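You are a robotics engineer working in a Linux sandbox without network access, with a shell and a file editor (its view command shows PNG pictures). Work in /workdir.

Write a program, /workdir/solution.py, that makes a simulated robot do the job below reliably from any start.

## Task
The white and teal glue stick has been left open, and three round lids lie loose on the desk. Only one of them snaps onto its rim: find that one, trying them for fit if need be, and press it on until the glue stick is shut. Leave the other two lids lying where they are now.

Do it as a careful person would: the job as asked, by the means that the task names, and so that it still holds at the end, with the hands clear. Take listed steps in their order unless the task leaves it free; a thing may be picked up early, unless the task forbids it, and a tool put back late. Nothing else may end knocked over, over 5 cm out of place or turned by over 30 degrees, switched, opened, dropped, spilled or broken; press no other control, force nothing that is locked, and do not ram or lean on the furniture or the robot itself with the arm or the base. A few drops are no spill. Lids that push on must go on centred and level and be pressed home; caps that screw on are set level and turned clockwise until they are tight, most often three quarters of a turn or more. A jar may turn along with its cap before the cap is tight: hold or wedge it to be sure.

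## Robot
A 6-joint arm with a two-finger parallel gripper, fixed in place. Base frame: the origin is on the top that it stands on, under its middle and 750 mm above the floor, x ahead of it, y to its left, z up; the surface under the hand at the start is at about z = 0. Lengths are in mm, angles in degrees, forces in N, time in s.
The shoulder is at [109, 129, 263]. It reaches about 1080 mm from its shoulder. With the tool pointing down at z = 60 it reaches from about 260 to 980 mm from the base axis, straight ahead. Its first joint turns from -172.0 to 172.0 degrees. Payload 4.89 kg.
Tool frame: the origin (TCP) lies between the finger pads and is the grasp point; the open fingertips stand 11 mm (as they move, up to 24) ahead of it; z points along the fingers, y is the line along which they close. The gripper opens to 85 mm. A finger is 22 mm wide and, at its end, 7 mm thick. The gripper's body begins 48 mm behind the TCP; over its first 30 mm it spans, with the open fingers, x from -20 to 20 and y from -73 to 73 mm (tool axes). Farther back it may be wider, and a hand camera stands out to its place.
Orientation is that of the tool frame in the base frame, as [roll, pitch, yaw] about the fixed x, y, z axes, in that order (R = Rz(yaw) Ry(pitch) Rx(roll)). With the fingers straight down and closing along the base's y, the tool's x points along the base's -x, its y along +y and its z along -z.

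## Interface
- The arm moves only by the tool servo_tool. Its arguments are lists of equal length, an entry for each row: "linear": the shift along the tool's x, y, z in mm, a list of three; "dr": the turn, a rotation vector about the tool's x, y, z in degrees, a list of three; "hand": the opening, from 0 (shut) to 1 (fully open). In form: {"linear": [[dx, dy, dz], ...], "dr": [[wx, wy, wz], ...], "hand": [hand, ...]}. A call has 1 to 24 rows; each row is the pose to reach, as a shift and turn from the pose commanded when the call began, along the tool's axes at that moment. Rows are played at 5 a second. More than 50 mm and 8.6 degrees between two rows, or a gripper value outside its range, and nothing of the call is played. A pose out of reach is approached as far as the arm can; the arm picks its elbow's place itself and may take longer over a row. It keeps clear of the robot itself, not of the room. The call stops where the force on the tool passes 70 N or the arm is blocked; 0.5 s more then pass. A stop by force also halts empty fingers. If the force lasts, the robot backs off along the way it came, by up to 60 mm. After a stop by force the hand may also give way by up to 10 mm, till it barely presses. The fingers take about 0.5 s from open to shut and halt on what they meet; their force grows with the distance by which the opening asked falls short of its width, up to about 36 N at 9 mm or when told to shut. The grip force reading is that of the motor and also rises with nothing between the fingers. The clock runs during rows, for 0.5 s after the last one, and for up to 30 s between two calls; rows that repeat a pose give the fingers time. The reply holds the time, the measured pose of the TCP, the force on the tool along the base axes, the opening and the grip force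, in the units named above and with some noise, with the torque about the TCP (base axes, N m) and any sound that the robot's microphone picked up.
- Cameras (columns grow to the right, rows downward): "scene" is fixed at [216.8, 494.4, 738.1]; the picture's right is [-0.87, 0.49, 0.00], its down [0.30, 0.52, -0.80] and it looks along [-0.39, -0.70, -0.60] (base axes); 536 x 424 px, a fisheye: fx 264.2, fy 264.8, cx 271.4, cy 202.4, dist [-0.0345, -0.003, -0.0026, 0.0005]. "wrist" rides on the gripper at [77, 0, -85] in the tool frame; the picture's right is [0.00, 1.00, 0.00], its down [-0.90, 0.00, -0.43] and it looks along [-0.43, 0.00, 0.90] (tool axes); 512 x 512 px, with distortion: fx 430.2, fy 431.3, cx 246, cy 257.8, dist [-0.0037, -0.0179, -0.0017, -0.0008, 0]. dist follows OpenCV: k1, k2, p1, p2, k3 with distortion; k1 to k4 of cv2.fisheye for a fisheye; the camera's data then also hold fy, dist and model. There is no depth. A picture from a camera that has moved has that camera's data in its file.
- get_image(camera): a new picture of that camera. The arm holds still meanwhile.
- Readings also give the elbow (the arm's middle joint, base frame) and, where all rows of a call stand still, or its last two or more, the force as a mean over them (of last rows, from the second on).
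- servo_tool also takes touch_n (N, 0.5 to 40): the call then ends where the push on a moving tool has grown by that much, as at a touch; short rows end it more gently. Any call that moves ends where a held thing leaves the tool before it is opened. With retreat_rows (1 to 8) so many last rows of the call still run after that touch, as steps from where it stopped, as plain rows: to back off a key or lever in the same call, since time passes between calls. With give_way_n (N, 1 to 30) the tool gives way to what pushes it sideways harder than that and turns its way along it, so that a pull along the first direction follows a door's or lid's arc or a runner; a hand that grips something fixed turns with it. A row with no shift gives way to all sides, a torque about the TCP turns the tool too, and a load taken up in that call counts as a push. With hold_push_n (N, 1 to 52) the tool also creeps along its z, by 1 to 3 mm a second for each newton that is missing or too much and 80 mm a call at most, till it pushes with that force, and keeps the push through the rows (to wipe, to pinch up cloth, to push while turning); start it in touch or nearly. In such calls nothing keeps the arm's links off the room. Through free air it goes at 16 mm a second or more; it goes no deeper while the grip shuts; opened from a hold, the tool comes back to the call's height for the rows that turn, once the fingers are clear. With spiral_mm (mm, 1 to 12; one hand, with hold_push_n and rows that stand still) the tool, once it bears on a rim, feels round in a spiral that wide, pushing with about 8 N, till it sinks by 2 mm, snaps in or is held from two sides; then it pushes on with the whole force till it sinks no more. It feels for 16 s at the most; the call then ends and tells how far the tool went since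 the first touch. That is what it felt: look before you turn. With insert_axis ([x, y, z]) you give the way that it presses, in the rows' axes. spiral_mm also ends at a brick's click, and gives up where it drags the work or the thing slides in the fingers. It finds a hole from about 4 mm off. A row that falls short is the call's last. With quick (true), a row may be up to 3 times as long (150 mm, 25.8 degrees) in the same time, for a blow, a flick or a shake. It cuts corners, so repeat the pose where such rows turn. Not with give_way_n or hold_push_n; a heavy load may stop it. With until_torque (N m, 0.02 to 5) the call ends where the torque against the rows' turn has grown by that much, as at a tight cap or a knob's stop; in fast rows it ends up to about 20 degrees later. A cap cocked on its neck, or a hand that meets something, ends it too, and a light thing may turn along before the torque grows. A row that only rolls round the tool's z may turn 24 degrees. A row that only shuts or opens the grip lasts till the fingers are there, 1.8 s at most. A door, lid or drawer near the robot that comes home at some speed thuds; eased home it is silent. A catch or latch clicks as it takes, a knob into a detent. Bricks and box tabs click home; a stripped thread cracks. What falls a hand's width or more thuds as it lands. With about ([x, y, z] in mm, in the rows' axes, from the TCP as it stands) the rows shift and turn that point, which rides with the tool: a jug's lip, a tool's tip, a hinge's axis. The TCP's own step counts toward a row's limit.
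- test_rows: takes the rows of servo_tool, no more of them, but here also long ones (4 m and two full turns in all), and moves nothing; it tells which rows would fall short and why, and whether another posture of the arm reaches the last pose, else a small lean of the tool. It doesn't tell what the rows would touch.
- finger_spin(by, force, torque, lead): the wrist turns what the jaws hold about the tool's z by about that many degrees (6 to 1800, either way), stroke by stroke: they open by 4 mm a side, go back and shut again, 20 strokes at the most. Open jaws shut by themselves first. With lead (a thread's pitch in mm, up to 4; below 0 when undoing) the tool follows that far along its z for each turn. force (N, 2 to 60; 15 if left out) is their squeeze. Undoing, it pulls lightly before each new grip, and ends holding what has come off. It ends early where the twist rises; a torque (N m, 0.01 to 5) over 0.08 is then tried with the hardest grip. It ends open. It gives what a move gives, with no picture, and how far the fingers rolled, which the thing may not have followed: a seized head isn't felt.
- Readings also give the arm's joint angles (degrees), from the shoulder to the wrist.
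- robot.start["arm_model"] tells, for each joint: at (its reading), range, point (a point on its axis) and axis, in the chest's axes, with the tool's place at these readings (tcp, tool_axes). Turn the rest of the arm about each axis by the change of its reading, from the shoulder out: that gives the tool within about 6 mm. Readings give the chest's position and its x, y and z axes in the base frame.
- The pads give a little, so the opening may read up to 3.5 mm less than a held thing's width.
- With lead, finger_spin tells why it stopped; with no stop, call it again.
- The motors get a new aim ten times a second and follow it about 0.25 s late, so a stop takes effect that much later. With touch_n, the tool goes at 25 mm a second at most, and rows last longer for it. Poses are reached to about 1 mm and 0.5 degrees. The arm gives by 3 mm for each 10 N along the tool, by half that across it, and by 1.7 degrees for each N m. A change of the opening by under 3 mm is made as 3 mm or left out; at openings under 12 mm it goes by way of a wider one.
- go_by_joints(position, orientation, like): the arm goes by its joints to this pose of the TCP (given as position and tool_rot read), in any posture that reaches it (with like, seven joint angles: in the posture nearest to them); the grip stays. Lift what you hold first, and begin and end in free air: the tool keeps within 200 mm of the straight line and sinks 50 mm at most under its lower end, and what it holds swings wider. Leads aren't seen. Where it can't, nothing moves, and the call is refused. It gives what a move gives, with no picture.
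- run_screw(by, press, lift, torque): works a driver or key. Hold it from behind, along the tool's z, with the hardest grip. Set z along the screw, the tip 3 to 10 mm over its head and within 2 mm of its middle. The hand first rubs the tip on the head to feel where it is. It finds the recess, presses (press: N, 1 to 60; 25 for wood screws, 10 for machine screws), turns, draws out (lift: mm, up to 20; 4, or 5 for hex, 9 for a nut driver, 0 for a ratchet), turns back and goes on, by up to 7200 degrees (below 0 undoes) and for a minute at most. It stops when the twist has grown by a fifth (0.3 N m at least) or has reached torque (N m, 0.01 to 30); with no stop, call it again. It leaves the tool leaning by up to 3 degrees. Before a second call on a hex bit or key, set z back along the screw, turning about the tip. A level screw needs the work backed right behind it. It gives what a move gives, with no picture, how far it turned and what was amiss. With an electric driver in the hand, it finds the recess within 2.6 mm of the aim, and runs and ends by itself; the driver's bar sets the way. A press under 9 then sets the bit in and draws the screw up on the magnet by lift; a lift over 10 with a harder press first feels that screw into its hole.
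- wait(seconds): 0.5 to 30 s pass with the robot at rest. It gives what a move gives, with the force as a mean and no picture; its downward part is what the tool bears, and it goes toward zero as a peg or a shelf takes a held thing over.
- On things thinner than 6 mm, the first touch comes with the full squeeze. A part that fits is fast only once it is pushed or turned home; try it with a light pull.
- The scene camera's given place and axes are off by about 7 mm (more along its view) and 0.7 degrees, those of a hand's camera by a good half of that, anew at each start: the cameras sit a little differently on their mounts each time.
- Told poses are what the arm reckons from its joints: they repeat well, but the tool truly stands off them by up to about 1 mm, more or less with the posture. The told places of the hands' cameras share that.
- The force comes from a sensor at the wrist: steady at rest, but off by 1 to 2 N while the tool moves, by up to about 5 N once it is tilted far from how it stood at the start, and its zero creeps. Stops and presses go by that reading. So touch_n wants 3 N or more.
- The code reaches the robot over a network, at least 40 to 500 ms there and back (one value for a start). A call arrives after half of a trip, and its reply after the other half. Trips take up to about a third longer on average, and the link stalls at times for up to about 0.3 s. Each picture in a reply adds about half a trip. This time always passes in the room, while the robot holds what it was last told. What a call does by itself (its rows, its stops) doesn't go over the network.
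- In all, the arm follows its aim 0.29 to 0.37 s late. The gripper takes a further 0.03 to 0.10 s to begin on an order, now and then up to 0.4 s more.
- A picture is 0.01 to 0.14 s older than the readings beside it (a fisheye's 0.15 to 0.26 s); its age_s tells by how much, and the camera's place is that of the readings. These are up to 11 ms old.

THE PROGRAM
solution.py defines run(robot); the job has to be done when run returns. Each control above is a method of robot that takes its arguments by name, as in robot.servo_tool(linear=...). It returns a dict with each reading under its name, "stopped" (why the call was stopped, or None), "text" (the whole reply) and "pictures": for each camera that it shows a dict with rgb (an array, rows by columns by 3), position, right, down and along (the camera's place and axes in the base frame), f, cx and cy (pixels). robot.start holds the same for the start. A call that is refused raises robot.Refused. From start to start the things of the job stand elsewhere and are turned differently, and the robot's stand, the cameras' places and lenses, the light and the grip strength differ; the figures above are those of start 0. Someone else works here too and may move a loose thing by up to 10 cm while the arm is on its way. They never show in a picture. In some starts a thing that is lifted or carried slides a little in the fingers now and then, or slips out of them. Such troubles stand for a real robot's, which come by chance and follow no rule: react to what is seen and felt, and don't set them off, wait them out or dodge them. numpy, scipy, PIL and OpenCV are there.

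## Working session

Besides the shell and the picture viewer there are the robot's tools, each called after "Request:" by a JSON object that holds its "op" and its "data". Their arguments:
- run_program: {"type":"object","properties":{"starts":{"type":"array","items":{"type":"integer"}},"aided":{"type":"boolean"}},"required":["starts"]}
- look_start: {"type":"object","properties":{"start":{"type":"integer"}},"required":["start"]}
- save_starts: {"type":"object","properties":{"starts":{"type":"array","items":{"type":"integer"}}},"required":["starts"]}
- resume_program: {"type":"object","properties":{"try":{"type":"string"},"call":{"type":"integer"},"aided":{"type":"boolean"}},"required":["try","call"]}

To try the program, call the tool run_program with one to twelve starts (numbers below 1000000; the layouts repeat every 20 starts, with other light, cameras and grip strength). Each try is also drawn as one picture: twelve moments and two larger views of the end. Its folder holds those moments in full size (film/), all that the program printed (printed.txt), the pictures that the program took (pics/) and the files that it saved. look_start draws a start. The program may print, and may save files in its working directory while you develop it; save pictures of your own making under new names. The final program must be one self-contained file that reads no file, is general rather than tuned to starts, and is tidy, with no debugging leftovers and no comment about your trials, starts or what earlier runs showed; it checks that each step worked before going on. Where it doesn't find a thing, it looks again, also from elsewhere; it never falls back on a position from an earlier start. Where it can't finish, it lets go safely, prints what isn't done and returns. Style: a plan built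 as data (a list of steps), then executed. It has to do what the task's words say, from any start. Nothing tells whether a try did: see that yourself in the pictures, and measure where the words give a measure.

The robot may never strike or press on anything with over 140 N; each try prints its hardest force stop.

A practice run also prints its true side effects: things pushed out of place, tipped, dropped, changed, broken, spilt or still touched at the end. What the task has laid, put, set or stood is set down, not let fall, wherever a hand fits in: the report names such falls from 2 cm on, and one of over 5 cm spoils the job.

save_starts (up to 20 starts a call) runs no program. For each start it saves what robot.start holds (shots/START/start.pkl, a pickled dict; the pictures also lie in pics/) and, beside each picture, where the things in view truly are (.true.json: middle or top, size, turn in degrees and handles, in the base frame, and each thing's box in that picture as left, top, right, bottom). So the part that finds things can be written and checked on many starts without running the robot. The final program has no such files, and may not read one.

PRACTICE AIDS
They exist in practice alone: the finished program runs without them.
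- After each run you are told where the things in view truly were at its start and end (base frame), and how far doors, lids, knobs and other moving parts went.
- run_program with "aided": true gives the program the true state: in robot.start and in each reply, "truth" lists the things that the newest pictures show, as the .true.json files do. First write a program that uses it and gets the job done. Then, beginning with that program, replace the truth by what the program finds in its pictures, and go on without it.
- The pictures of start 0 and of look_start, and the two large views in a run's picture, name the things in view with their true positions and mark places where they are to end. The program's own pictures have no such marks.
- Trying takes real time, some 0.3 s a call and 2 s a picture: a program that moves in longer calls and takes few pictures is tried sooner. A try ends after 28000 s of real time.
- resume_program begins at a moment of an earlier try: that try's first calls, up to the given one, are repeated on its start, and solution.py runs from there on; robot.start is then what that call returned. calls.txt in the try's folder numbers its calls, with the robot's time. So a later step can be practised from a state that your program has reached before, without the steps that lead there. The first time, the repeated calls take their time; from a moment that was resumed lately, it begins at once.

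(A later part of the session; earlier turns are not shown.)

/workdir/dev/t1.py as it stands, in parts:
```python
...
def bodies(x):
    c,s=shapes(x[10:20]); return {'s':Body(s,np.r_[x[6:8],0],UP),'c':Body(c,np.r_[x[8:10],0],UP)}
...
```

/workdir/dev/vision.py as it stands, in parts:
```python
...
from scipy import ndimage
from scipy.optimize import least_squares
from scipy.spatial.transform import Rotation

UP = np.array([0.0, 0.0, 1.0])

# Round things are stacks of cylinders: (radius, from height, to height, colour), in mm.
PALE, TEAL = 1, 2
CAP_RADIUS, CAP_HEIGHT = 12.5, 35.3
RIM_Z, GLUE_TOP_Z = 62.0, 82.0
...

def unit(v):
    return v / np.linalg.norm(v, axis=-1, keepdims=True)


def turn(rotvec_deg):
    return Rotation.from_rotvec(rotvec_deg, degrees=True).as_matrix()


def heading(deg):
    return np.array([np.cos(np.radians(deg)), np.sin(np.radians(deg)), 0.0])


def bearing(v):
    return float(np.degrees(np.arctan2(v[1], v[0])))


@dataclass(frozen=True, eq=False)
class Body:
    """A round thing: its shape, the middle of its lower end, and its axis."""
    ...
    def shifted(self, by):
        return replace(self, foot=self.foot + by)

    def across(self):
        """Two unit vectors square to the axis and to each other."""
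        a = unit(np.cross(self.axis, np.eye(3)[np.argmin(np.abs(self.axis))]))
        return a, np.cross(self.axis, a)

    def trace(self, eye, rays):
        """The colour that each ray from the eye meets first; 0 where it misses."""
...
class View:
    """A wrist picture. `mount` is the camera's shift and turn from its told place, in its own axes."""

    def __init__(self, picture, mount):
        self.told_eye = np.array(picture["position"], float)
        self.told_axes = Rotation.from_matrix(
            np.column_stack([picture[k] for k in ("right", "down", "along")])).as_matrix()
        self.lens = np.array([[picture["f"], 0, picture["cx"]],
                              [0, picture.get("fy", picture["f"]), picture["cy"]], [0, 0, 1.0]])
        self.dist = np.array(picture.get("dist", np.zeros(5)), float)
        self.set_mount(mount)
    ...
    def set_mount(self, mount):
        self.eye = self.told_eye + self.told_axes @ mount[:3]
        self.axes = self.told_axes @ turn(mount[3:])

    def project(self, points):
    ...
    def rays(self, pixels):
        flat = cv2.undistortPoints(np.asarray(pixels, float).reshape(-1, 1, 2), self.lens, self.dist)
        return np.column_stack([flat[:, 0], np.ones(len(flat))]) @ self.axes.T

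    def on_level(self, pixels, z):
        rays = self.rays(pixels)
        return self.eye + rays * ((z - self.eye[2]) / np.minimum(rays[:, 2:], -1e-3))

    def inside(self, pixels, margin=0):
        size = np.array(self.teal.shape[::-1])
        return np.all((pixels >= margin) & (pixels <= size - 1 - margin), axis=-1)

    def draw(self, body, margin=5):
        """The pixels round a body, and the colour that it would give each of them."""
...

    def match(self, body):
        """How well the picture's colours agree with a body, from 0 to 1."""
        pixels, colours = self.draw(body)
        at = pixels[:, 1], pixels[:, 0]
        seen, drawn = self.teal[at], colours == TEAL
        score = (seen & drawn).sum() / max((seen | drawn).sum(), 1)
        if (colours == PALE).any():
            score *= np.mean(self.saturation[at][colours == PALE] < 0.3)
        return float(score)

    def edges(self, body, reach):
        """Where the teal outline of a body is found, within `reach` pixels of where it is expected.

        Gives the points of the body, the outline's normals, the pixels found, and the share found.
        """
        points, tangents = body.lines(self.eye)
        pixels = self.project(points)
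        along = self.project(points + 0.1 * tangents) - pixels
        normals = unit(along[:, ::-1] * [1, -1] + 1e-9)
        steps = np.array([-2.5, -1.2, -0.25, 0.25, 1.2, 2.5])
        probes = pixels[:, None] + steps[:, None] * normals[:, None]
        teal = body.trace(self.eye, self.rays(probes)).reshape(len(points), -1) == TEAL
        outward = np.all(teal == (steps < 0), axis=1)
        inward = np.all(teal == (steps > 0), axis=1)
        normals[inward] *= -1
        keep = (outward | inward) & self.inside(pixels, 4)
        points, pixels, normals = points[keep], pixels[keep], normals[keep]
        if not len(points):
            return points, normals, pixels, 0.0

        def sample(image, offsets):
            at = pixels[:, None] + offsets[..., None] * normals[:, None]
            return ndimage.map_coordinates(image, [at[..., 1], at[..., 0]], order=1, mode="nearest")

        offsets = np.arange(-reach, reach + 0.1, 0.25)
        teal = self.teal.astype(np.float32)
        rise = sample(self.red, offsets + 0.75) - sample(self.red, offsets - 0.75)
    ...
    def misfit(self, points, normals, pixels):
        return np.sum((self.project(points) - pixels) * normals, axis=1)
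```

View /tmp/a.jpg

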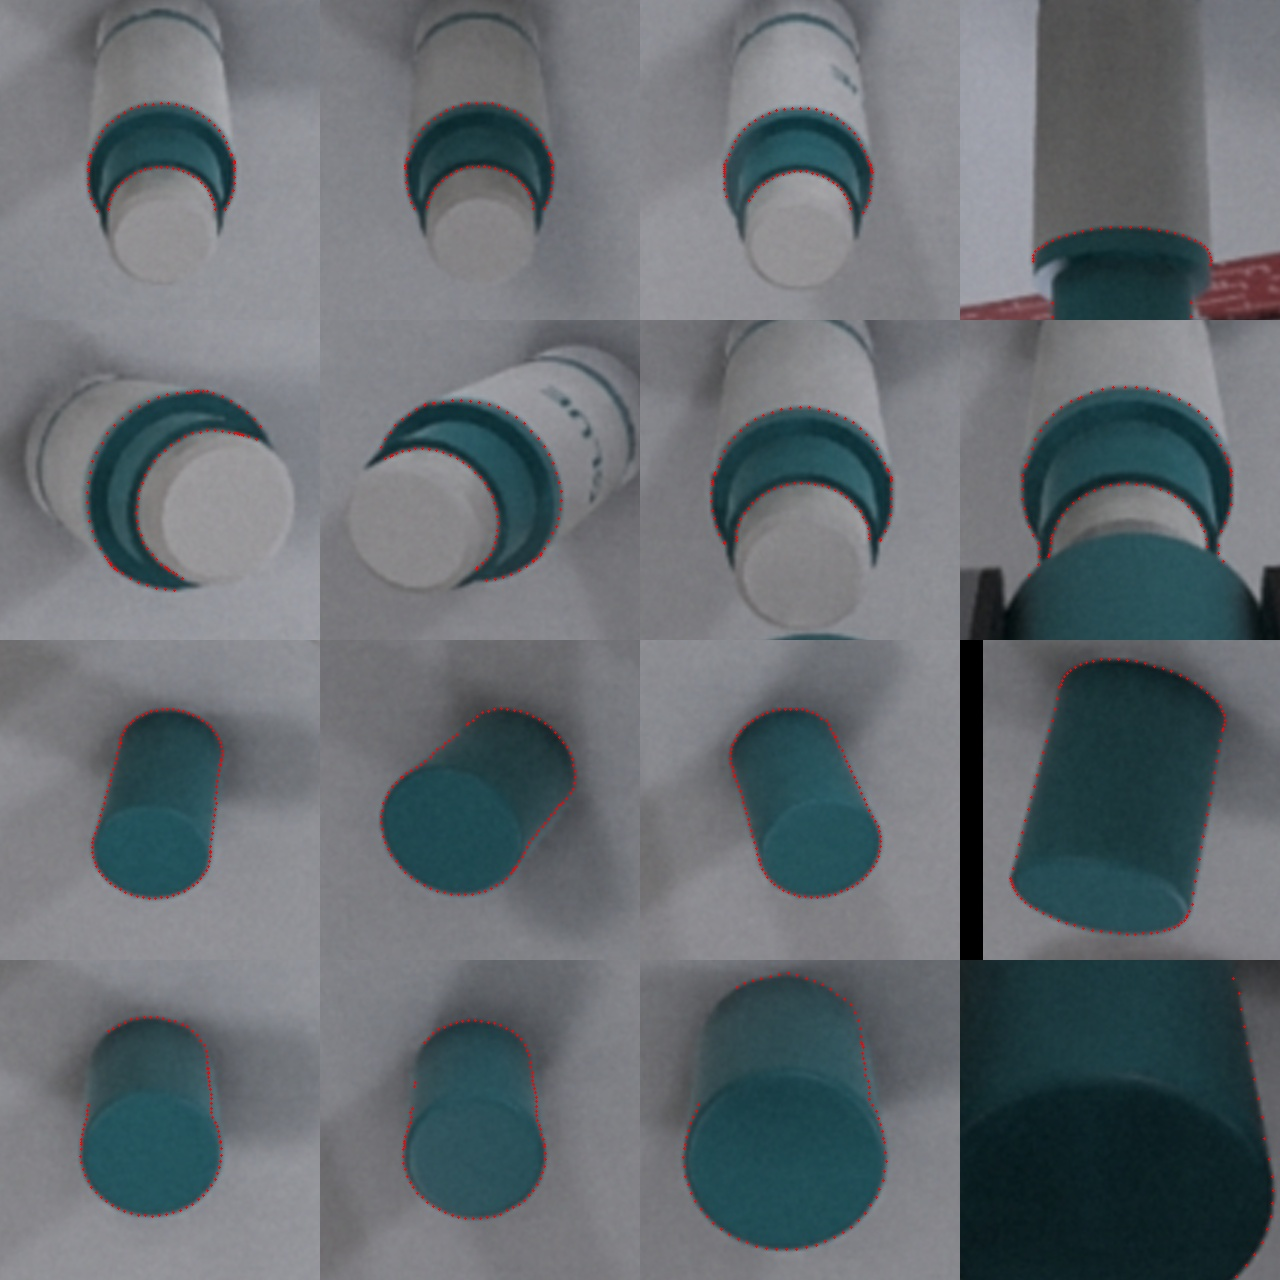

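```bash
cd /workdir; python3 - <<'EOF'
s=open('dev/vision.py').read()
a=s.index('CAP_RADIUS, CAP_HEIGHT ='); b=s.index('def unit')
s=s[:a]+'''CAP_RADIUS, CAP_HEIGHT = 12.45, 35.0
RIM_Z, GLUE_TOP_Z = 62.0, 82.0
CAP = ((CAP_RADIUS, 0.0, CAP_HEIGHT, TEAL),)
BARREL = ((12.15, 0.0, 58.8, PALE), (12.15, 58.8, RIM_Z, TEAL))
OPEN_STICK = BARREL + ((9.65, RIM_Z, 74.2, TEAL), (8.1, 74.2, GLUE_TOP_Z, PALE))
SHUT_STICK = BARREL + ((CAP_RADIUS, RIM_Z, RIM_Z + CAP_HEIGHT, TEAL),)


'''+s[b:]
s=s.replace('''    def across(self):''','''    def carry(self, points, motion):
        """Points of the body after it is shifted by motion[:3] and turned about its middle by motion[3:]."""
        return (points - self.middle) @ turn(motion[3:]).T + self.middle + motion[:3]

    def moved(self, motion):
        return Body(self.shape, self.carry(self.foot, motion), turn(motion[3:]) @ self.axis)

    def across(self):''')
s=s.replace('''`mount` is the camera's shift and turn from its told place, in its own axes."""''','''

    `mount` holds the camera's shift and turn from its told place, in its own axes, and the
    pixels by which blur eats into a dark outline.
    """''').replace('"""A wrist picture. \n','"""A wrist picture.\n')
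s=s.replace("self.axes = self.told_axes @ turn(mount[3:])","self.axes = self.told_axes @ turn(mount[3:6])\n        self.blur = mount[6]")
s=s.replace("return np.sum((self.project(points) - pixels) * normals, axis=1)","return np.sum((self.project(points) - pixels) * normals, axis=1) - self.blur")
a=s.index('    def match('); b=s.index('    def edges(')
s=s[:a]+'''    def match(self, body, others=()):
        """How well the picture's colours agree with a body, from 0 to 1, leaving out other bodies."""
        pixels, colours = self.draw(body)
        for other in others:
            free = other.trace(self.eye, self.rays(pixels)) == 0
            pixels, colours = pixels[free], colours[free]
            if not len(pixels):
                return 0.0
        at = pixels[:, 1], pixels[:, 0]
        seen, drawn = self.teal[at], colours == TEAL
        score = (seen & drawn).sum() / max((seen | drawn).sum(), 1)
        if (colours == PALE).any():
            score *= np.mean(self.saturation[at][colours == PALE] < 0.3)
        return float(score)

'''+s[b:]
s+='''
    def fit(self, body, ways, reaches=(7, 4, 2)):
        """Moves a body onto its outline. Each way is a motion by which it is likely to be off."""
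        ways, amounts, fitted = np.array(ways, float), np.zeros(len(ways)), body
        spread = share = 0.0
        for reach in reaches:
            points, normals, pixels, share = self.edges(fitted, reach)
            if len(points) < 10:
                return Sighting(self, fitted, 0.0, np.inf)

            def errors(step):
                moved = fitted.carry(points, step @ ways)
                return np.r_[self.misfit(moved, normals, pixels), 0.5 * (amounts + step)]

            solved = least_squares(errors, np.zeros(len(ways)), loss="soft_l1", f_scale=0.4, max_nfev=20)
            amounts, fitted = amounts + solved.x, fitted.moved(solved.x @ ways)
            spread = float(np.mean(np.abs(solved.fun[:len(points)])))
        return Sighting(self, fitted, share, spread)

    def blobs(self):
        """The middles of the teal patches that have about the size of a cap or a collar."""
        labels, count = ndimage.label(ndimage.binary_dilation(self.teal, iterations=1))
        for label in range(1, count + 1):
            rows, columns = np.nonzero((labels == label) & self.teal)
            middle = np.array([columns.mean(), rows.mean()])
            distance = np.linalg.norm(self.on_level(middle, 40.0) - self.eye)
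            area = len(rows) * (distance / self.lens[0, 0]) ** 2
            if len(rows) > 25 and 50 < area < 2000 and distance < 1100 and self.inside(middle, 12):
                yield middle

    def lay_over(self, body, pixel):
        """Slides a body over the desk until its teal part is centred on a pixel."""
        z = np.mean([body.foot[2] + body.axis[2] * (low + high) / 2
                     for _, low, high, colour in body.shape if colour == TEAL])
        goal = self.on_level(pixel, z)[0]
        body = body.shifted((goal - body.middle) * [1, 1, 0])
        for _ in range(2):
            pixels, colours = self.draw(body, 1)
            if (colours == TEAL).any():
                body = body.shifted(goal - self.on_level(pixels[colours == TEAL].mean(axis=0), z)[0])
        return body


@dataclass(eq=False)
class Sighting:
    """A body fitted to a view, the share of its outline that was found, and the mean misfit in pixels."""
    view: View
    body: Body
    share: float
    spread: float
    match: float = 0.0


def calibrate(sightings, mount):
    """Finds the camera's mount and the place of one standing body from several views of it."""
    body = sightings[0].body
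    body = replace(body, foot=np.mean([s.body.foot for s in sightings], axis=0) * [1, 1, 0])
    outlines = [(s.body.foot, *s.view.edges(s.body, 2)[:3]) for s in sightings]
    likely = np.r_[6, 6, 10, 0.6, 0.6, 0.6, 0.3, 1e3, 1e3, np.full(3 * len(sightings), 0.08)]
    start = np.r_[MOUNT_AS_TOLD, body.foot[:2], np.zeros(3 * len(sightings))]

    def errors(x):
        rows = []
        for s, (foot, points, normals, pixels), shake in zip(sightings, outlines, x[9:].reshape(-1, 3)):
            s.view.set_mount(x[:7])
            rows.append(s.view.misfit(points - foot + np.r_[x[7:9], 0] + shake, normals, pixels))
        return np.concatenate(rows + [0.3 * (x - start) / likely])

    solved = least_squares(errors, np.r_[mount, start[7:]], loss="soft_l1", f_scale=0.4, x_scale=likely.clip(max=1))
    spread = float(np.mean(np.abs(errors(solved.x)[:-len(start)])))
    shake = float(np.abs(solved.x[9:]).max())
    return solved.x[:7], replace(body, foot=np.r_[solved.x[7:9], 0]), spread, shake
'''
s=s.replace('UP = np.array([0.0, 0.0, 1.0])\n','UP = np.array([0.0, 0.0, 1.0])\nMOUNT_AS_TOLD = np.array([0, 0, 0, 0, 0, 0, 0.5])\n')
open('dev/vision.py','w').write(s)
EOF
cat > dev/t2.py <<'EOF'
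import sys,pickle,json,time; sys.path.insert(0,'dev')
from vision import *
W=np.diag([10,10,8,0,0,0])[:3]
for s in range(20):
    d=pickle.load(open(f'shots/{s}/start.pkl','rb')); t0=time.time()
    v=View(d['pictures']['wrist'],MOUNT_AS_TOLD)
    T={t['name']:t['centre'] for t in json.load(open(f'shots/{s}/pics/000_wrist.true.json'))['things'] if 'glue' in t['name'] and 'box' in t}
    print(s,T)
    for b in v.blobs():
        o=[]
        for n,sh in (('cap',CAP),('stick',OPEN_STICK),('shut',SHUT_STICK)):
            f=v.fit(v.lay_over(Body(sh,np.zeros(3),UP),b),W,(3,2))
            o.append(f'{n} {f.body.foot.round()} m{v.match(f.body):.2f} sh{f.share:.2f} sp{f.spread:.2f}')
        print('    ',b.round(),' | '.join(o))
    #print(time.time()-t0)
EOF
time python3 dev/t2.py
```

```text
0 {'glue stick': [484.0, 51.0, 41.0], 'glue stick cap': [570.0, 10.0, 18.0]}
     [309. 197.] cap [488.  55.   2.] m0.26 sh0.41 sp0.79 | stick [480.  52.  13.] m0.59 sh0.78 sp0.17 | shut [485.  54. -36.] m0.23 sh0.27 sp0.65
     [492. 251.] cap [550. 250.   0.] m0.06 sh0.00 spinf | stick [532. 225.   0.] m0.04 sh0.00 spinf | shut [522. 214.   0.] m0.00 sh0.00 spinf
     [261. 272.] cap [568.  11.  10.] m0.81 sh1.00 sp0.25 | stick [556.  11.   0.] m0.27 sh0.50 sp0.62 | shut [571.  12. -58.] m0.81 sh1.00 sp0.23
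1 {}
2 {'glue stick cap': [570.0, 10.0, 18.0]}
     [282. 217.] cap [548. 252.   0.] m0.19 sh0.00 spinf | stick [523. 242.  45.] m0.21 sh0.16 sp0.87 | shut [526. 246.   0.] m0.05 sh0.00 spinf
     [388. 229.] cap [559. 340.   0.] m0.13 sh0.00 spinf | stick [546. 327.   1.] m0.13 sh0.16 sp0.56 | shut [534. 319.   0.] m0.06 sh0.00 spinf
     [405. 460.] cap [834. 399.   0.] m0.30 sh0.00 spinf | stick [782. 377.   0.] m0.18 sh0.00 spinf | shut [760. 367.   0.] m0.29 sh0.00 spinf
     [405. 492.] cap [888. 408.   0.] m0.18 sh0.00 spinf | stick [829. 384.   0.] m0.08 sh0.00 spinf | shut [812. 377.   0.] m0.11 sh0.00 spinf
3 {'glue stick': [334.0, -62.0, 41.0], 'glue stick cap': [570.0, 10.0, 18.0]}
     [480. 258.] cap [557. 243.   0.] m0.07 sh0.00 spinf | stick [539. 219.   0.] m0.06 sh0.00 spinf | shut [528. 205.   0.] m0.00 sh0.00 spinf
     [238. 279.] cap [578.   8.  -1.] m0.77 sh0.98 sp0.34 | stick [567.   9. -12.] m0.30 sh0.50 sp0.57 | shut [582.   8. -69.] m0.58 sh0.96 sp0.30
4 {}
5 {}
     [242.  73.] cap [505. 250.   0.] m0.30 sh0.00 spinf | stick [505. 250.   0.] m0.01 sh0.00 spinf | shut [503. 250.   0.] m0.21 sh0.00 spinf
     [358.  91.] cap [520. 345. -25.] m0.32 sh0.32 sp0.25 | stick [515. 333.   9.] m0.21 sh0.32 sp1.34 | shut [513. 323.   0.] m0.05 sh0.00 spinf
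     [356. 126.] cap [543. 335.  30.] m0.07 sh0.12 sp0.20 | stick [540. 334.   0.] m0.04 sh0.00 spinf | shut [535. 324.  -0.] m0.01 sh0.00 spinf
     [368. 376.] cap [799. 381.   0.] m0.32 sh0.00 spinf | stick [764. 366.   0.] m0.18 sh0.00 spinf | shut [747. 358.   0.] m0.32 sh0.00 spinf
     [379. 407.] cap [843. 399.   0.] m0.20 sh0.00 spinf | stick [802. 382.   0.] m0.10 sh0.00 spinf | shut [783. 374.   0.] m0.15 sh0.00 spinf
     [297. 423.] cap [903. 315.   0.] m0.04 sh0.00 spinf | stick [868. 310. -42.] m0.54 sh0.90 sp0.98 | shut [803. 300.   0.] m0.13 sh0.00 spinf
6 {'glue stick': [586.0, 63.0, 41.0]}
     [477. 204.] cap [449. 444.   4.] m0.21 sh0.21 sp0.77 | stick [440. 428.  -3.] m0.04 sh0.30 sp0.72 | shut [430. 415.   1.] m0.02 sh0.15 sp0.87
     [458. 221.] cap [455. 424.  20.] m0.40 sh0.57 sp1.45 | stick [422. 371.  77.] m0.06 sh0.64 sp1.06 | shut [426. 378.  50.] m0.03 sh0.38 sp1.26
     [281. 297.] cap [556. 254.   0.] m0.18 sh0.00 spinf | stick [492. 240.  76.] m0.19 sh0.25 sp0.87 | shut [519. 248.   0.] m0.06 sh0.00 spinf
     [ 63. 312.] cap [566.  11.  13.] m0.80 sh1.00 sp0.09 | stick [550.  24.  -1.] m0.27 sh0.51 sp0.86 | shut [572.   7. -56.] m0.76 sh1.00 sp0.32
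     [360. 305.] cap [567. 343.   0.] m0.10 sh0.00 spinf | stick [544. 332.   0.] m0.12 sh0.00 spinf | shut [529. 324.   0.] m0.05 sh0.00 spinf
     [102. 344.] cap [620.  44. -17.] m0.29 sh0.24 sp1.11 | stick [582.  64.  14.] m0.66 sh0.95 sp0.12 | shut [588.  61.   5.] m0.20 sh0.43 sp0.18
7 {}
     [278. 101.] cap [447. 455.   0.] m0.20 sh0.00 spinf | stick [446. 457.  -2.] m0.04 sh0.22 sp0.84 | shut [441. 451.   0.] m0.02 sh0.00 spinf
     [263. 123.] cap [451. 437. 100.] m0.53 sh0.88 sp0.77 | stick [452. 437.  76.] m0.11 sh0.65 sp1.20 | shut [451. 437.  38.] m0.13 sh0.80 sp1.05
     [ 89. 212.] cap [556. 262.   0.] m0.18 sh0.00 spinf | stick [544. 275.   2.] m0.30 sh0.35 sp0.87 | shut [534. 286.   0.] m0.09 sh0.00 spinf
     [177. 223.] cap [592. 343. -56.] m0.33 sh0.25 sp1.00 | stick [506. 375. 128.] m0.16 sh0.44 sp1.01 | shut [543. 363.   0.] m0.07 sh0.00 spinf
     [180. 247.] cap [595. 354.   0.] m0.09 sh0.00 spinf | stick [580. 360.   0.] m0.02 sh0.00 spinf | shut [567. 364.   0.] m0.04 sh0.00 spinf
     [173. 460.] cap [950. 319.   1.] m0.17 sh0.18 sp1.07 | stick [910. 325. -29.] m0.35 sh0.89 sp0.60 | shut [850. 337.  -0.] m0.08 sh0.00 spinf
8 {'glue stick': [567.0, -70.0, 41.0], 'glue stick cap': [570.0, 10.0, 18.0]}
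     [348. 220.] cap [567.   3.   5.] m0.84 sh1.00 sp0.33 | stick [561.  -1.  -8.] m0.27 sh0.47 sp0.24 | shut [568.   4. -61.] m0.84 sh1.00 sp0.32
     [250. 227.] cap [568. -77.  21.] m0.29 sh0.36 sp0.65 | stick [563. -77.   7.] m0.70 sh0.86 sp0.16 | shut [567. -77. -38.] m0.28 sh0.28 sp0.50
9 {}
10 {'glue stick cap': [570.0, 10.0, 18.0]}
     [340. 101.] cap [569.   8.  -5.] m0.78 sh0.81 sp0.49 | stick [567.   4. -13.] m0.22 sh0.58 sp0.19 | shut [569.   9. -70.] m0.78 sh0.69 sp0.56
11 {'glue stick cap': [570.0, 10.0, 18.0]}
     [483. 114.] cap [461. 416.  25.] m0.36 sh0.35 sp1.11 | stick [459. 413.  -6.] m0.07 sh0.63 sp1.18 | shut [450. 379.  32.] m0.02 sh0.37 sp0.87
     [288. 207.] cap [553. 254.   0.] m0.22 sh0.00 spinf | stick [528. 244.  52.] m0.22 sh0.21 sp1.06 | shut [532. 248.   0.] m0.07 sh0.00 spinf
     [ 47. 222.] cap [568.  12.   4.] m0.83 sh1.00 sp0.11 | stick [559.  24.  -8.] m0.26 sh0.49 sp1.03 | shut [571.   9. -64.] m0.82 sh1.00 sp0.23
     [375. 217.] cap [564. 343.   0.] m0.20 sh0.00 spinf | stick [542. 326.  27.] m0.23 sh0.22 sp1.30 | shut [542. 324.   0.] m0.10 sh0.00 spinf
     [389. 419.] cap [841. 398.  -0.] m0.07 sh0.00 spinf | stick [798. 380.   0.] m0.10 sh0.00 spinf | shut [778. 371.   0.] m0.07 sh0.00 spinf
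     [319. 460.] cap [955. 321.   0.] m0.04 sh0.00 spinf | stick [910. 312. -35.] m0.49 sh0.90 sp0.65 | shut [843. 299.   0.] m0.12 sh0.00 spinf
12 {}
13 {'glue stick': [393.0, -19.0, 41.0], 'glue stick cap': [570.0, 10.0, 18.0]}
     [344. 246.] cap [556. 242.   0.] m0.15 sh0.00 spinf | stick [541. 234.   0.] m0.13 sh0.00 spinf | shut [529. 227.   0.] m0.01 sh0.00 spinf
     [ 78. 264.] cap [573.   4.   1.] m0.85 sh1.00 sp0.13 | stick [563.  12. -17.] m0.25 sh0.48 sp1.01 | shut [576.   1. -67.] m0.85 sh1.00 sp0.23
14 {'glue stick cap': [570.0, 10.0, 18.0]}
     [396.  89.] cap [561. 249.   0.] m0.21 sh0.00 spinf | stick [559. 240.   0.] m0.13 sh0.00 spinf | shut [557. 229.   0.] m0.07 sh0.00 spinf
     [112. 101.] cap [571.  15.  -6.] m0.81 sh0.94 sp0.47 | stick [569.  19. -19.] m0.21 sh0.46 sp0.15 | shut [571.  13. -71.] m0.82 sh0.93 sp0.40
     [498. 106.] cap [576. 351. -16.] m0.34 sh0.36 sp0.09 | stick [566. 307.  26.] m0.23 sh0.76 sp0.87 | shut [568. 313.   0.] m0.06 sh0.00 spinf
     [492. 133.] cap [596. 340.   0.] m0.08 sh0.00 spinf | stick [590. 318.   0.] m0.05 sh0.00 spinf | shut [586. 309.   0.] m0.01 sh0.00 spinf
     [487. 361.] cap [840. 394.   0.] m0.46 sh0.00 spinf | stick [807. 364.   0.] m0.25 sh0.00 spinf | shut [791. 351.   0.] m0.48 sh0.00 spinf
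     [394. 413.] cap [916. 302.   0.] m0.15 sh0.00 spinf | stick [874. 281.   2.] m0.33 sh0.24 sp0.64 | shut [854. 274.   0.] m0.10 sh0.00 spinf
15 {'glue stick': [396.0, 60.0, 41.0]}
     [387. 144.] cap [443. 435.  -2.] m0.25 sh0.23 sp1.09 | stick [433. 418.  43.] m0.05 sh0.28 sp1.01 | shut [431. 419.  -1.] m0.02 sh0.23 sp0.89
     [370. 163.] cap [449. 414.  38.] m0.44 sh0.80 sp1.54 | stick [433. 390.  92.] m0.08 sh0.53 sp0.95 | shut [436. 395.  36.] m0.03 sh0.63 sp1.27
     [194. 246.] cap [548. 252.   0.] m0.19 sh0.00 spinf | stick [516. 259.  42.] m0.29 sh0.27 sp0.78 | shut [521. 260.   0.] m0.10 sh0.00 spinf
     [278. 256.] cap [559. 341.   0.] m0.25 sh0.00 spinf | stick [542. 338.  -1.] m0.14 sh0.13 sp0.82 | shut [530. 336.   0.] m0.13 sh0.00 spinf
     [279. 277.] cap [585. 343.   0.] m0.14 sh0.00 spinf | stick [566. 339.   0.] m0.06 sh0.00 spinf | shut [528. 330.  42.] m0.11 sh0.11 sp0.57
     [249. 475.] cap [960. 311.   0.] m0.00 sh0.00 spinf | stick [913. 310. -50.] m0.39 sh0.91 sp0.54 | shut [824. 310.  -0.] m0.07 sh0.00 spinf
16 {'glue stick': [746.0, 19.0, 41.0], 'glue stick cap': [570.0, 10.0, 18.0]}
     [342.  86.] cap [566.  15.   7.] m0.80 sh0.81 sp0.46 | stick [564.  11.  -2.] m0.21 sh0.58 sp0.18 | shut [566.  15. -56.] m0.80 sh0.69 sp0.49
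     [339. 284.] cap [751.  27.  19.] m0.27 sh0.27 sp0.55 | stick [739.  22.  13.] m0.64 sh0.87 sp0.12 | shut [743.  24.   3.] m0.21 sh0.41 sp0.15
17 {'glue stick': [346.0, 83.0, 41.0], 'glue stick cap': [570.0, 10.0, 18.0]}
     [308. 241.] cap [557. 248.   0.] m0.15 sh0.00 spinf | stick [514. 227.  76.] m0.13 sh0.21 sp0.87 | shut [530. 238.   0.] m0.03 sh0.00 spinf
     [ 50. 259.] cap [575.   8.   2.] m0.84 sh1.00 sp0.10 | stick [564.  20. -15.] m0.26 sh0.49 sp1.05 | shut [578.   5. -67.] m0.85 sh1.00 sp0.24
     [394. 456.] cap [838. 369.   0.] m0.06 sh0.00 spinf | stick [787. 348.   0.] m0.08 sh0.00 spinf | shut [764. 339.   0.] m0.06 sh0.00 spinf
     [395. 484.] cap [889. 379.   0.] m0.19 sh0.00 spinf | stick [831. 357.   0.] m0.31 sh0.00 spinf | shut [807. 348.   0.] m0.13 sh0.00 spinf
18 {'glue stick': [433.0, 4.0, 41.0], 'glue stick cap': [570.0, 10.0, 18.0]}
     [289. 116.] cap [442.   4.  39.] m0.18 sh0.69 sp0.50 | stick [439.   1.   4.] m0.50 sh0.86 sp0.21 | shut [444.   4. -49.] m0.21 sh0.46 sp0.82
     [289. 259.] cap [577.   7.  -1.] m0.80 sh0.96 sp0.32 | stick [566.   5. -10.] m0.28 sh0.49 sp0.50 | shut [580.   8. -70.] m0.80 sh0.91 sp0.27
19 {'glue stick': [458.0, -429.0, 41.0], 'glue stick cap': [226.0, -240.0, 18.0]}
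     [454. 158.] cap [ 223. -242.    8.] m0.83 sh0.91 sp0.26 | stick [ 219. -250.   -7.] m0.25 sh0.44 sp0.75 | shut [ 224. -240.  -58.] m0.83 sh0.65 sp0.29
     [217. 419.] cap [ 505. -434.  -17.] m0.34 sh0.28 sp0.74 | stick [ 455. -430.    8.] m0.69 sh0.89 sp0.15 | shut [ 471. -431.   -9.] m0.24 sh0.41 sp0.34
real	0m3.560s
user	0m3.480s
sys	0m0.160s
```

```bash
cd /workdir; python3 - <<'EOF'
s=open('dev/vision.py').read()
s=s.replace("from scipy.optimize import least_squares\n","")
s=s.replace('''@dataclass(frozen=True, eq=False)
class Body''','''def solve(errors, x, expected, likely, rounds=6):
    """Robust least squares: brings errors(x), in pixels, to zero, with x `likely` this near `expected`."""
    for _ in range(rounds):
        now = errors(x)
        slopes = np.column_stack([(errors(x + step) - now) / 1e-3 for step in 1e-3 * np.diag(likely)])
        weighted = slopes.T / (0.5 * np.hypot(0.4, now))
        x = x - likely * np.linalg.solve(weighted @ slopes + np.eye(len(x)),
                                         weighted @ now + (x - expected) / likely)
    return x, float(np.mean(np.abs(errors(x))))


@dataclass(frozen=True, eq=False)
class Body''')
a=s.index('    def fit('); b=s.index('    def blobs(')
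s=s[:a]+'''    def fit(self, body, ways, reaches=(7, 4, 2), others=()):
        """Moves a body onto its outline. Each way is a motion by which it is likely to be off."""
        gone, spread, share = np.zeros(len(ways)), 0.0, 0.0
        for reach in reaches:
            points, normals, pixels, share = self.edges(body, reach, others)
            if len(points) < 10:
                return Sighting(self, body, 0.0, 0.0)
            step, spread = solve(lambda x: self.misfit(body.carry(points, x @ ways), normals, pixels),
                                 np.zeros(len(ways)), -gone, np.ones(len(ways)))
            gone, body = gone + step, body.moved(step @ ways)
        return Sighting(self, body, self.match(body, others) * share * np.exp(-spread), spread)

'''+s[b:]
s=s.replace("def edges(self, body, reach):","def edges(self, body, reach, others=()):")
s=s.replace('''        keep = (outward | inward) & self.inside(pixels, 4)
''','''        keep = (outward | inward) & self.inside(pixels, 4)
        for other in others:
            keep &= ~other.trace(self.eye, self.rays(probes)).reshape(len(points), -1).any(axis=1)
''')
a=s.index('@dataclass(eq=False)\nclass Sighting')
s=s[:a]+'''@dataclass(eq=False)
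class Sighting:
    """A body fitted to a view, how well it fits (0 to 1), and the mean misfit of its outline in pixels."""
    view: View
    body: Body
    quality: float
    spread: float


def calibrate(sightings):
    """Finds the camera's mount and the place of one standing body from several views of it.

    Also gives the outlines' mean misfit in pixels, and by how many mm the views disagree at most.
    """
    body = sightings[0].body
    outlines = [(s.body.foot, *s.view.edges(s.body, 2)[:3]) for s in sightings]
    expected = np.r_[MOUNT_AS_TOLD, body.foot[:2], np.zeros(3 * len(sightings))]
    likely = np.r_[4, 4, 7, 0.5, 0.5, 0.5, 0.3, 50, 50, np.full(3 * len(sightings), 0.15)]

    def errors(x):
        rows = []
        for s, (foot, points, normals, pixels), shake in zip(sightings, outlines, x[9:].reshape(-1, 3)):
            s.view.set_mount(x[:7])
            rows.append(s.view.misfit(points - foot + np.r_[x[7:9], 0] + shake, normals, pixels))
        return np.concatenate(rows)

    x, spread = solve(errors, expected, expected, likely, rounds=12)
    return x[:7], replace(body, foot=np.r_[x[7:9], 0]), spread, float(np.abs(x[9:]).max())
'''
open('dev/vision.py','w').write(s)
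EOF
cat > dev/job.py <<'EOF'


class Setback(Exception):
    """A step did not work out; the plan is taken up again from what is known then."""


def pointing_down(yaw, lean=0.0):
    """Tool axes with the fingers down and the camera looking along `yaw`; lean tips the fingers that way."""
    return turn(yaw * UP) @ turn([0, -lean, 0]) @ np.diag([-1.0, 1.0, -1.0])


def at_height(point, z):
    return np.array([point[0], point[1], z], float)


def flat_distance(a, b):
    return float(np.hypot(*(a - b)[:2]))


class Arm:
    """Straight moves in the base frame, on top of servo_tool."""

    def __init__(self, robot):
        self.robot, self.reading = robot, robot.start
        self.aim, self.aim_axes = self.position, self.axes
        self.opening = self.reading["gripper_width"]
        self.base = np.array(robot.start["arm_model"]["point"][0], float) * [1, 1, 0]
        self.heard = ""

    @property
    def position(self):
        return np.array(self.reading["position"], float)

    @property
    def axes(self):
        return Rotation.from_euler("xyz", self.reading["tool_rot"], degrees=True).as_matrix()

    @property
    def yaw(self):
        return bearing(self.axes[:, 1]) - 90

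    def outward(self, point):
        return bearing(point - self.base)

    def move(self, position, axes=None, step=40.0, opening=None, rest=1, **options):
        """Goes straight to a pose in rows of `step` mm. Tells whether it got there without a stop."""
        axes = self.aim_axes if axes is None else axes
        self.opening = self.opening if opening is None else opening
        while True:
            shift = self.aim_axes.T @ (position - self.aim)
            twist = Rotation.from_matrix(self.aim_axes.T @ axes).as_rotvec(degrees=True)
            count = int(max(1, np.ceil(np.linalg.norm(shift) / step), np.ceil(np.linalg.norm(twist) / 8)))
            shares = np.minimum(np.arange(1, count + rest + 1) / count, 1)[:24, None]
            self.reading = self.robot.servo_tool(
                linear=(shares * shift).tolist(), dr=(shares * twist).tolist(),
                hand=[min(self.opening / FULL_OPENING, 1.0)] * len(shares), **options)
            self.heard += str(self.reading.get("heard") or "")
            self.aim = self.aim + self.aim_axes @ (shares[-1] * shift)
            self.aim_axes = self.aim_axes @ turn(shares[-1] * twist)
            stopped = bool(self.reading["stopped"])
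            if stopped or shares[-1] == 1 and np.linalg.norm(self.aim - self.position) > 3:
                self.aim, self.aim_axes = self.position, self.axes
                return False
            if shares[-1] == 1:
                return True

    def set_opening(self, opening):
        self.move(self.aim, opening=opening, rest=3)

    def travel(self, position, axes, step=40.0):
        """Goes to a pose over the things on the desk, rising clear of them first."""
        if self.aim[2] < TRAVEL_Z - 20 and flat_distance(position, self.aim) > 10:
            self.move(at_height(self.aim, TRAVEL_Z), step=25, rest=0)
        return self.move(position, axes, step)


FULL_OPENING = 85.0
TRAVEL_Z = 135.0
GRIP_Z = 28.0
GRIP_OPENING = 48.0
GOOD_SIGHTING = 0.25
SURVEY = [(0, 400), (-45, 400), (35, 400), (-85, 400), (0, 620), (-40, 620), (25, 620)]
STANDING = np.diag([10.0, 10, 1, 0, 0, 0])[:3]
STANDING_ROUGHLY = np.diag([10.0, 10, 5, 0, 0, 0])[:3]


def note(*a):
    pass


class Job:
    def __init__(self, robot):
        self.robot, self.arm = robot, Arm(robot)
        self.mount, self.calibrated = MOUNT_AS_TOLD, False
        self.stick = self.cap = self.held = None
        self.last_seen = []
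        self.snapped = False

    def look(self):
        return View(self.robot.get_image(camera="wrist")["pictures"]["wrist"], self.mount)

    def best(self, view, shape, known=None, others=()):
        ways = STANDING if self.calibrated else STANDING_ROUGHLY
        guesses = [view.lay_over(Body(shape, np.zeros(3), UP), pixel) for pixel in view.blobs()]
        if known is not None:
            guesses = [known] + [g for g in guesses if flat_distance(g.foot, known.foot) < 130]
        sightings = [view.fit(g, ways, others=others) for g in guesses]
        sightings = [s for s in sightings if abs(s.body.foot[2]) < 22]
        best = max(sightings, key=lambda s: s.quality, default=None)
        note("best", len(shape), best and (best.body.foot.round(2), round(best.quality, 2), round(best.spread, 2)))
        return best if best and best.quality > GOOD_SIGHTING else None

    def search(self):
        arm = self.arm
        spots = [(at_height(p, 300), pointing_down(arm.outward(p), -10)) for p in self.last_seen]
        spots += [(arm.base + radius * heading(angle) + 390 * UP, pointing_down(angle, -8))
                  for angle, radius in SURVEY]
        self.last_seen = []
        for position, axes in spots:
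            arm.travel(position, axes)
            view = self.look()
            if self.stick is None and (seen := self.best(view, OPEN_STICK)):
                self.stick = replace(seen.body, foot=at_height(seen.body.foot, 0))
            if self.cap is None and self.held is None and (seen := self.best(view, CAP)):
                self.cap = replace(seen.body, foot=at_height(seen.body.foot, 0))
            if self.stick and (self.cap or self.held):
                return
        raise Setback("the glue stick or its cap is not to be seen")

    def lose_stick(self):
        self.last_seen, self.stick = [self.stick.foot], None
        return Setback("the glue stick is not where it was seen")

    def lose_cap(self, place):
        self.last_seen, self.cap, self.held = [place], None, None
        return Setback("the cap is not where it was seen")

    def measure_stick(self):
        arm, sightings = self.arm, []
        for ahead, left, z, swing in [(0, 0, 240, 0), (0, 40, 140, -55), (40, 0, 140, 0), (0, -40, 140, 55)]:
            axes = pointing_down(arm.outward(self.stick.foot) + swing)
            arm.travel(at_height(self.stick.foot, z) + axes @ [-ahead, left, 0], axes)
            seen = self.best(self.look(), OPEN_STICK, self.stick)
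            if seen is None:
                raise self.lose_stick()
            sightings.append(seen)
            self.stick = replace(seen.body, foot=at_height(seen.body.foot, 0))
        mount, stick, spread, disagreement = calibrate(sightings)
        note("calibrated", mount.round(2), stick.foot.round(2), spread, disagreement)
        if spread > 0.6 or disagreement > 1.5:
            raise Setback("the views of the glue stick disagree")
        self.mount, self.stick, self.calibrated = mount, stick, True

    def grip_yaw(self):
        outward = self.arm.outward(self.cap.foot)
        return outward

    def take_cap(self):
        arm = self.arm
        for _ in range(4):
            arm.travel(at_height(self.cap.foot, TRAVEL_Z), pointing_down(self.grip_yaw()))
            seen = self.best(self.look(), CAP, self.cap)
            if seen is None:
                raise self.lose_cap(self.cap.foot)
            self.cap = replace(seen.body, foot=at_height(seen.body.foot, 0))
            if flat_distance(self.cap.foot, arm.position) < 15:
                break
        arm.move(at_height(self.cap.foot, 110), opening=GRIP_OPENING, rest=0)
        if not arm.move(at_height(self.cap.foot, GRIP_Z), step=5, touch_n=5):
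            raise Setback("the hand met something on its way down to the cap")
        seen = self.best(self.look(), CAP, self.cap)
        if seen is None or flat_distance(seen.body.foot, arm.position) > 4:
            raise self.lose_cap(self.cap.foot)
        arm.set_opening(0.0)
        note("grip", arm.reading["gripper_width"], arm.reading["grasp_force"], arm.position)
        foot = seen.body.foot - arm.position
        self.held = Body(CAP, arm.axes.T @ foot * [1, 0, 1], arm.axes.T @ UP)
        self.cap = None
        self.cap_in_hand(self.look())
        arm.move(at_height(arm.aim, TRAVEL_Z), step=20)
        self.cap_in_hand(self.look())

    def cap_in_hand(self, view):
        arm, axes = self.arm, self.arm.axes
        if not 20 < arm.reading["gripper_width"] < 28:
            note("width", arm.reading["text"])
            raise self.lose_cap(arm.position)
        cap = Body(CAP, arm.position + axes @ self.held.foot, axes @ self.held.axis)
        none = np.zeros(3)
        ways = np.array([np.r_[2 * axes[:, 0], none], np.r_[axes[:, 1], none],
                         np.r_[3 * axes[:, 2], none], np.r_[none, 0.3 * axes[:, 1]]])
        seen = view.fit(cap, ways, (20, 10, 4, 2))
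        self.held = Body(CAP, axes.T @ (seen.body.foot - arm.position), axes.T @ seen.body.axis)
        note("held", self.held.foot.round(2), self.held.axis.round(3), round(seen.quality, 2), round(seen.spread, 2))
        return seen.body

    def line_up(self):
        arm = self.arm
        axes = pointing_down(arm.outward(self.stick.foot))
        arm.travel(at_height(self.stick.foot - axes @ self.held.foot, TRAVEL_Z + 10), axes, step=25)
        for _ in range(8):
            view = self.look()
            cap = self.cap_in_hand(view)
            seen = self.best(view, OPEN_STICK, self.stick, [cap])
            if seen is None:
                raise self.lose_stick()
            self.stick = replace(seen.body, foot=at_height(seen.body.foot, 0))
            error = at_height(self.stick.foot, GLUE_TOP_Z + 12) - cap.foot
            note("error", error.round(2), (arm.position - arm.aim).round(2))
            if np.hypot(*error[:2]) < 0.5 and abs(error[2]) < 3:
                return
            arm.move(arm.aim + error, step=15)
        raise Setback("the cap would not line up")

    def press(self):
        arm = self.arm
        mouth = arm.position + arm.axes @ self.held.foot
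        arm.heard = ""
        free = arm.move(arm.aim + (RIM_Z + 4 - mouth[2]) * UP, step=2.5, touch_n=3.5)
        note("on", free, arm.position + arm.axes @ self.held.foot, arm.reading["ft_force"], (arm.position - arm.aim).round(2))
        if not free:
            arm.move(at_height(arm.aim, TRAVEL_Z), step=10)
            raise Setback("the cap met something before the rim")
        arm.move(arm.aim - 18 * UP, step=1.2, touch_n=25)
        note("pressed", arm.position + arm.axes @ self.held.foot, arm.reading["ft_force"], arm.heard, arm.reading["stopped"])
        self.look()
        self.snapped = True

    def let_go(self):
        arm = self.arm
        arm.set_opening(GRIP_OPENING)
        self.held = None
        arm.move(at_height(arm.aim, 170), step=20)
        self.best(self.look(), SHUT_STICK, replace(self.stick, shape=SHUT_STICK))


PLAN = [
    ("find", Job.search, lambda job: job.stick is None or (job.cap is None and job.held is None)),
    ("measure", Job.measure_stick, lambda job: not job.calibrated),
    ("take", Job.take_cap, lambda job: job.held is None),
    ("line up", Job.line_up, lambda job: True),
    ("press", Job.press, lambda job: True),
    ("let go", Job.let_go, lambda job: True),
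]


def run(robot):
    job = Job(robot)
    for _ in range(6):
        try:
            for name, action, needed in PLAN:
                if needed(job):
                    note("==", name)
                    action(job)
            print("done")
            return
        except Setback as setback:
            print("setback:", setback)
    print("not done")
EOF
cat > dev/debug.py <<'EOF'


_run = run
class _Spy:
    def __init__(s, robot):
        s._r = robot; s.start = robot.start; s.Refused = robot.Refused; s.n = 0; s.last = None
    def __getattr__(s, name):
        f = getattr(s._r, name)
        def g(**kw):
            r = f(**kw); s.n += 1
            if r.get('stopped') or r.get('heard'):
                print(f'   [{s.n}] t={r.get("clock")} heard={r.get("heard")} stopped={str(r.get("stopped"))[:110]} pos={r.get("position")} F={r.get("ft_force")} w={r.get("gripper_width")}')
            if name == 'get_image':
                t = [(x['name'][-3:], x['centre'], x.get('tilt')) for x in r.get('truth', []) if 'glue' in x['name']]
                print(f'   [{s.n}] picture', t if t != s.last else '')
                s.last = t
            return r
        return g
def note(*a):
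    print('  ', *a)
def run(robot):
    np.set_printoptions(suppress=True, precision=2)
    _run(_Spy(robot))
EOF
cat dev/vision.py dev/job.py dev/debug.py > solution.py; python3 -c "import solution"
```

```text
(no output)
```

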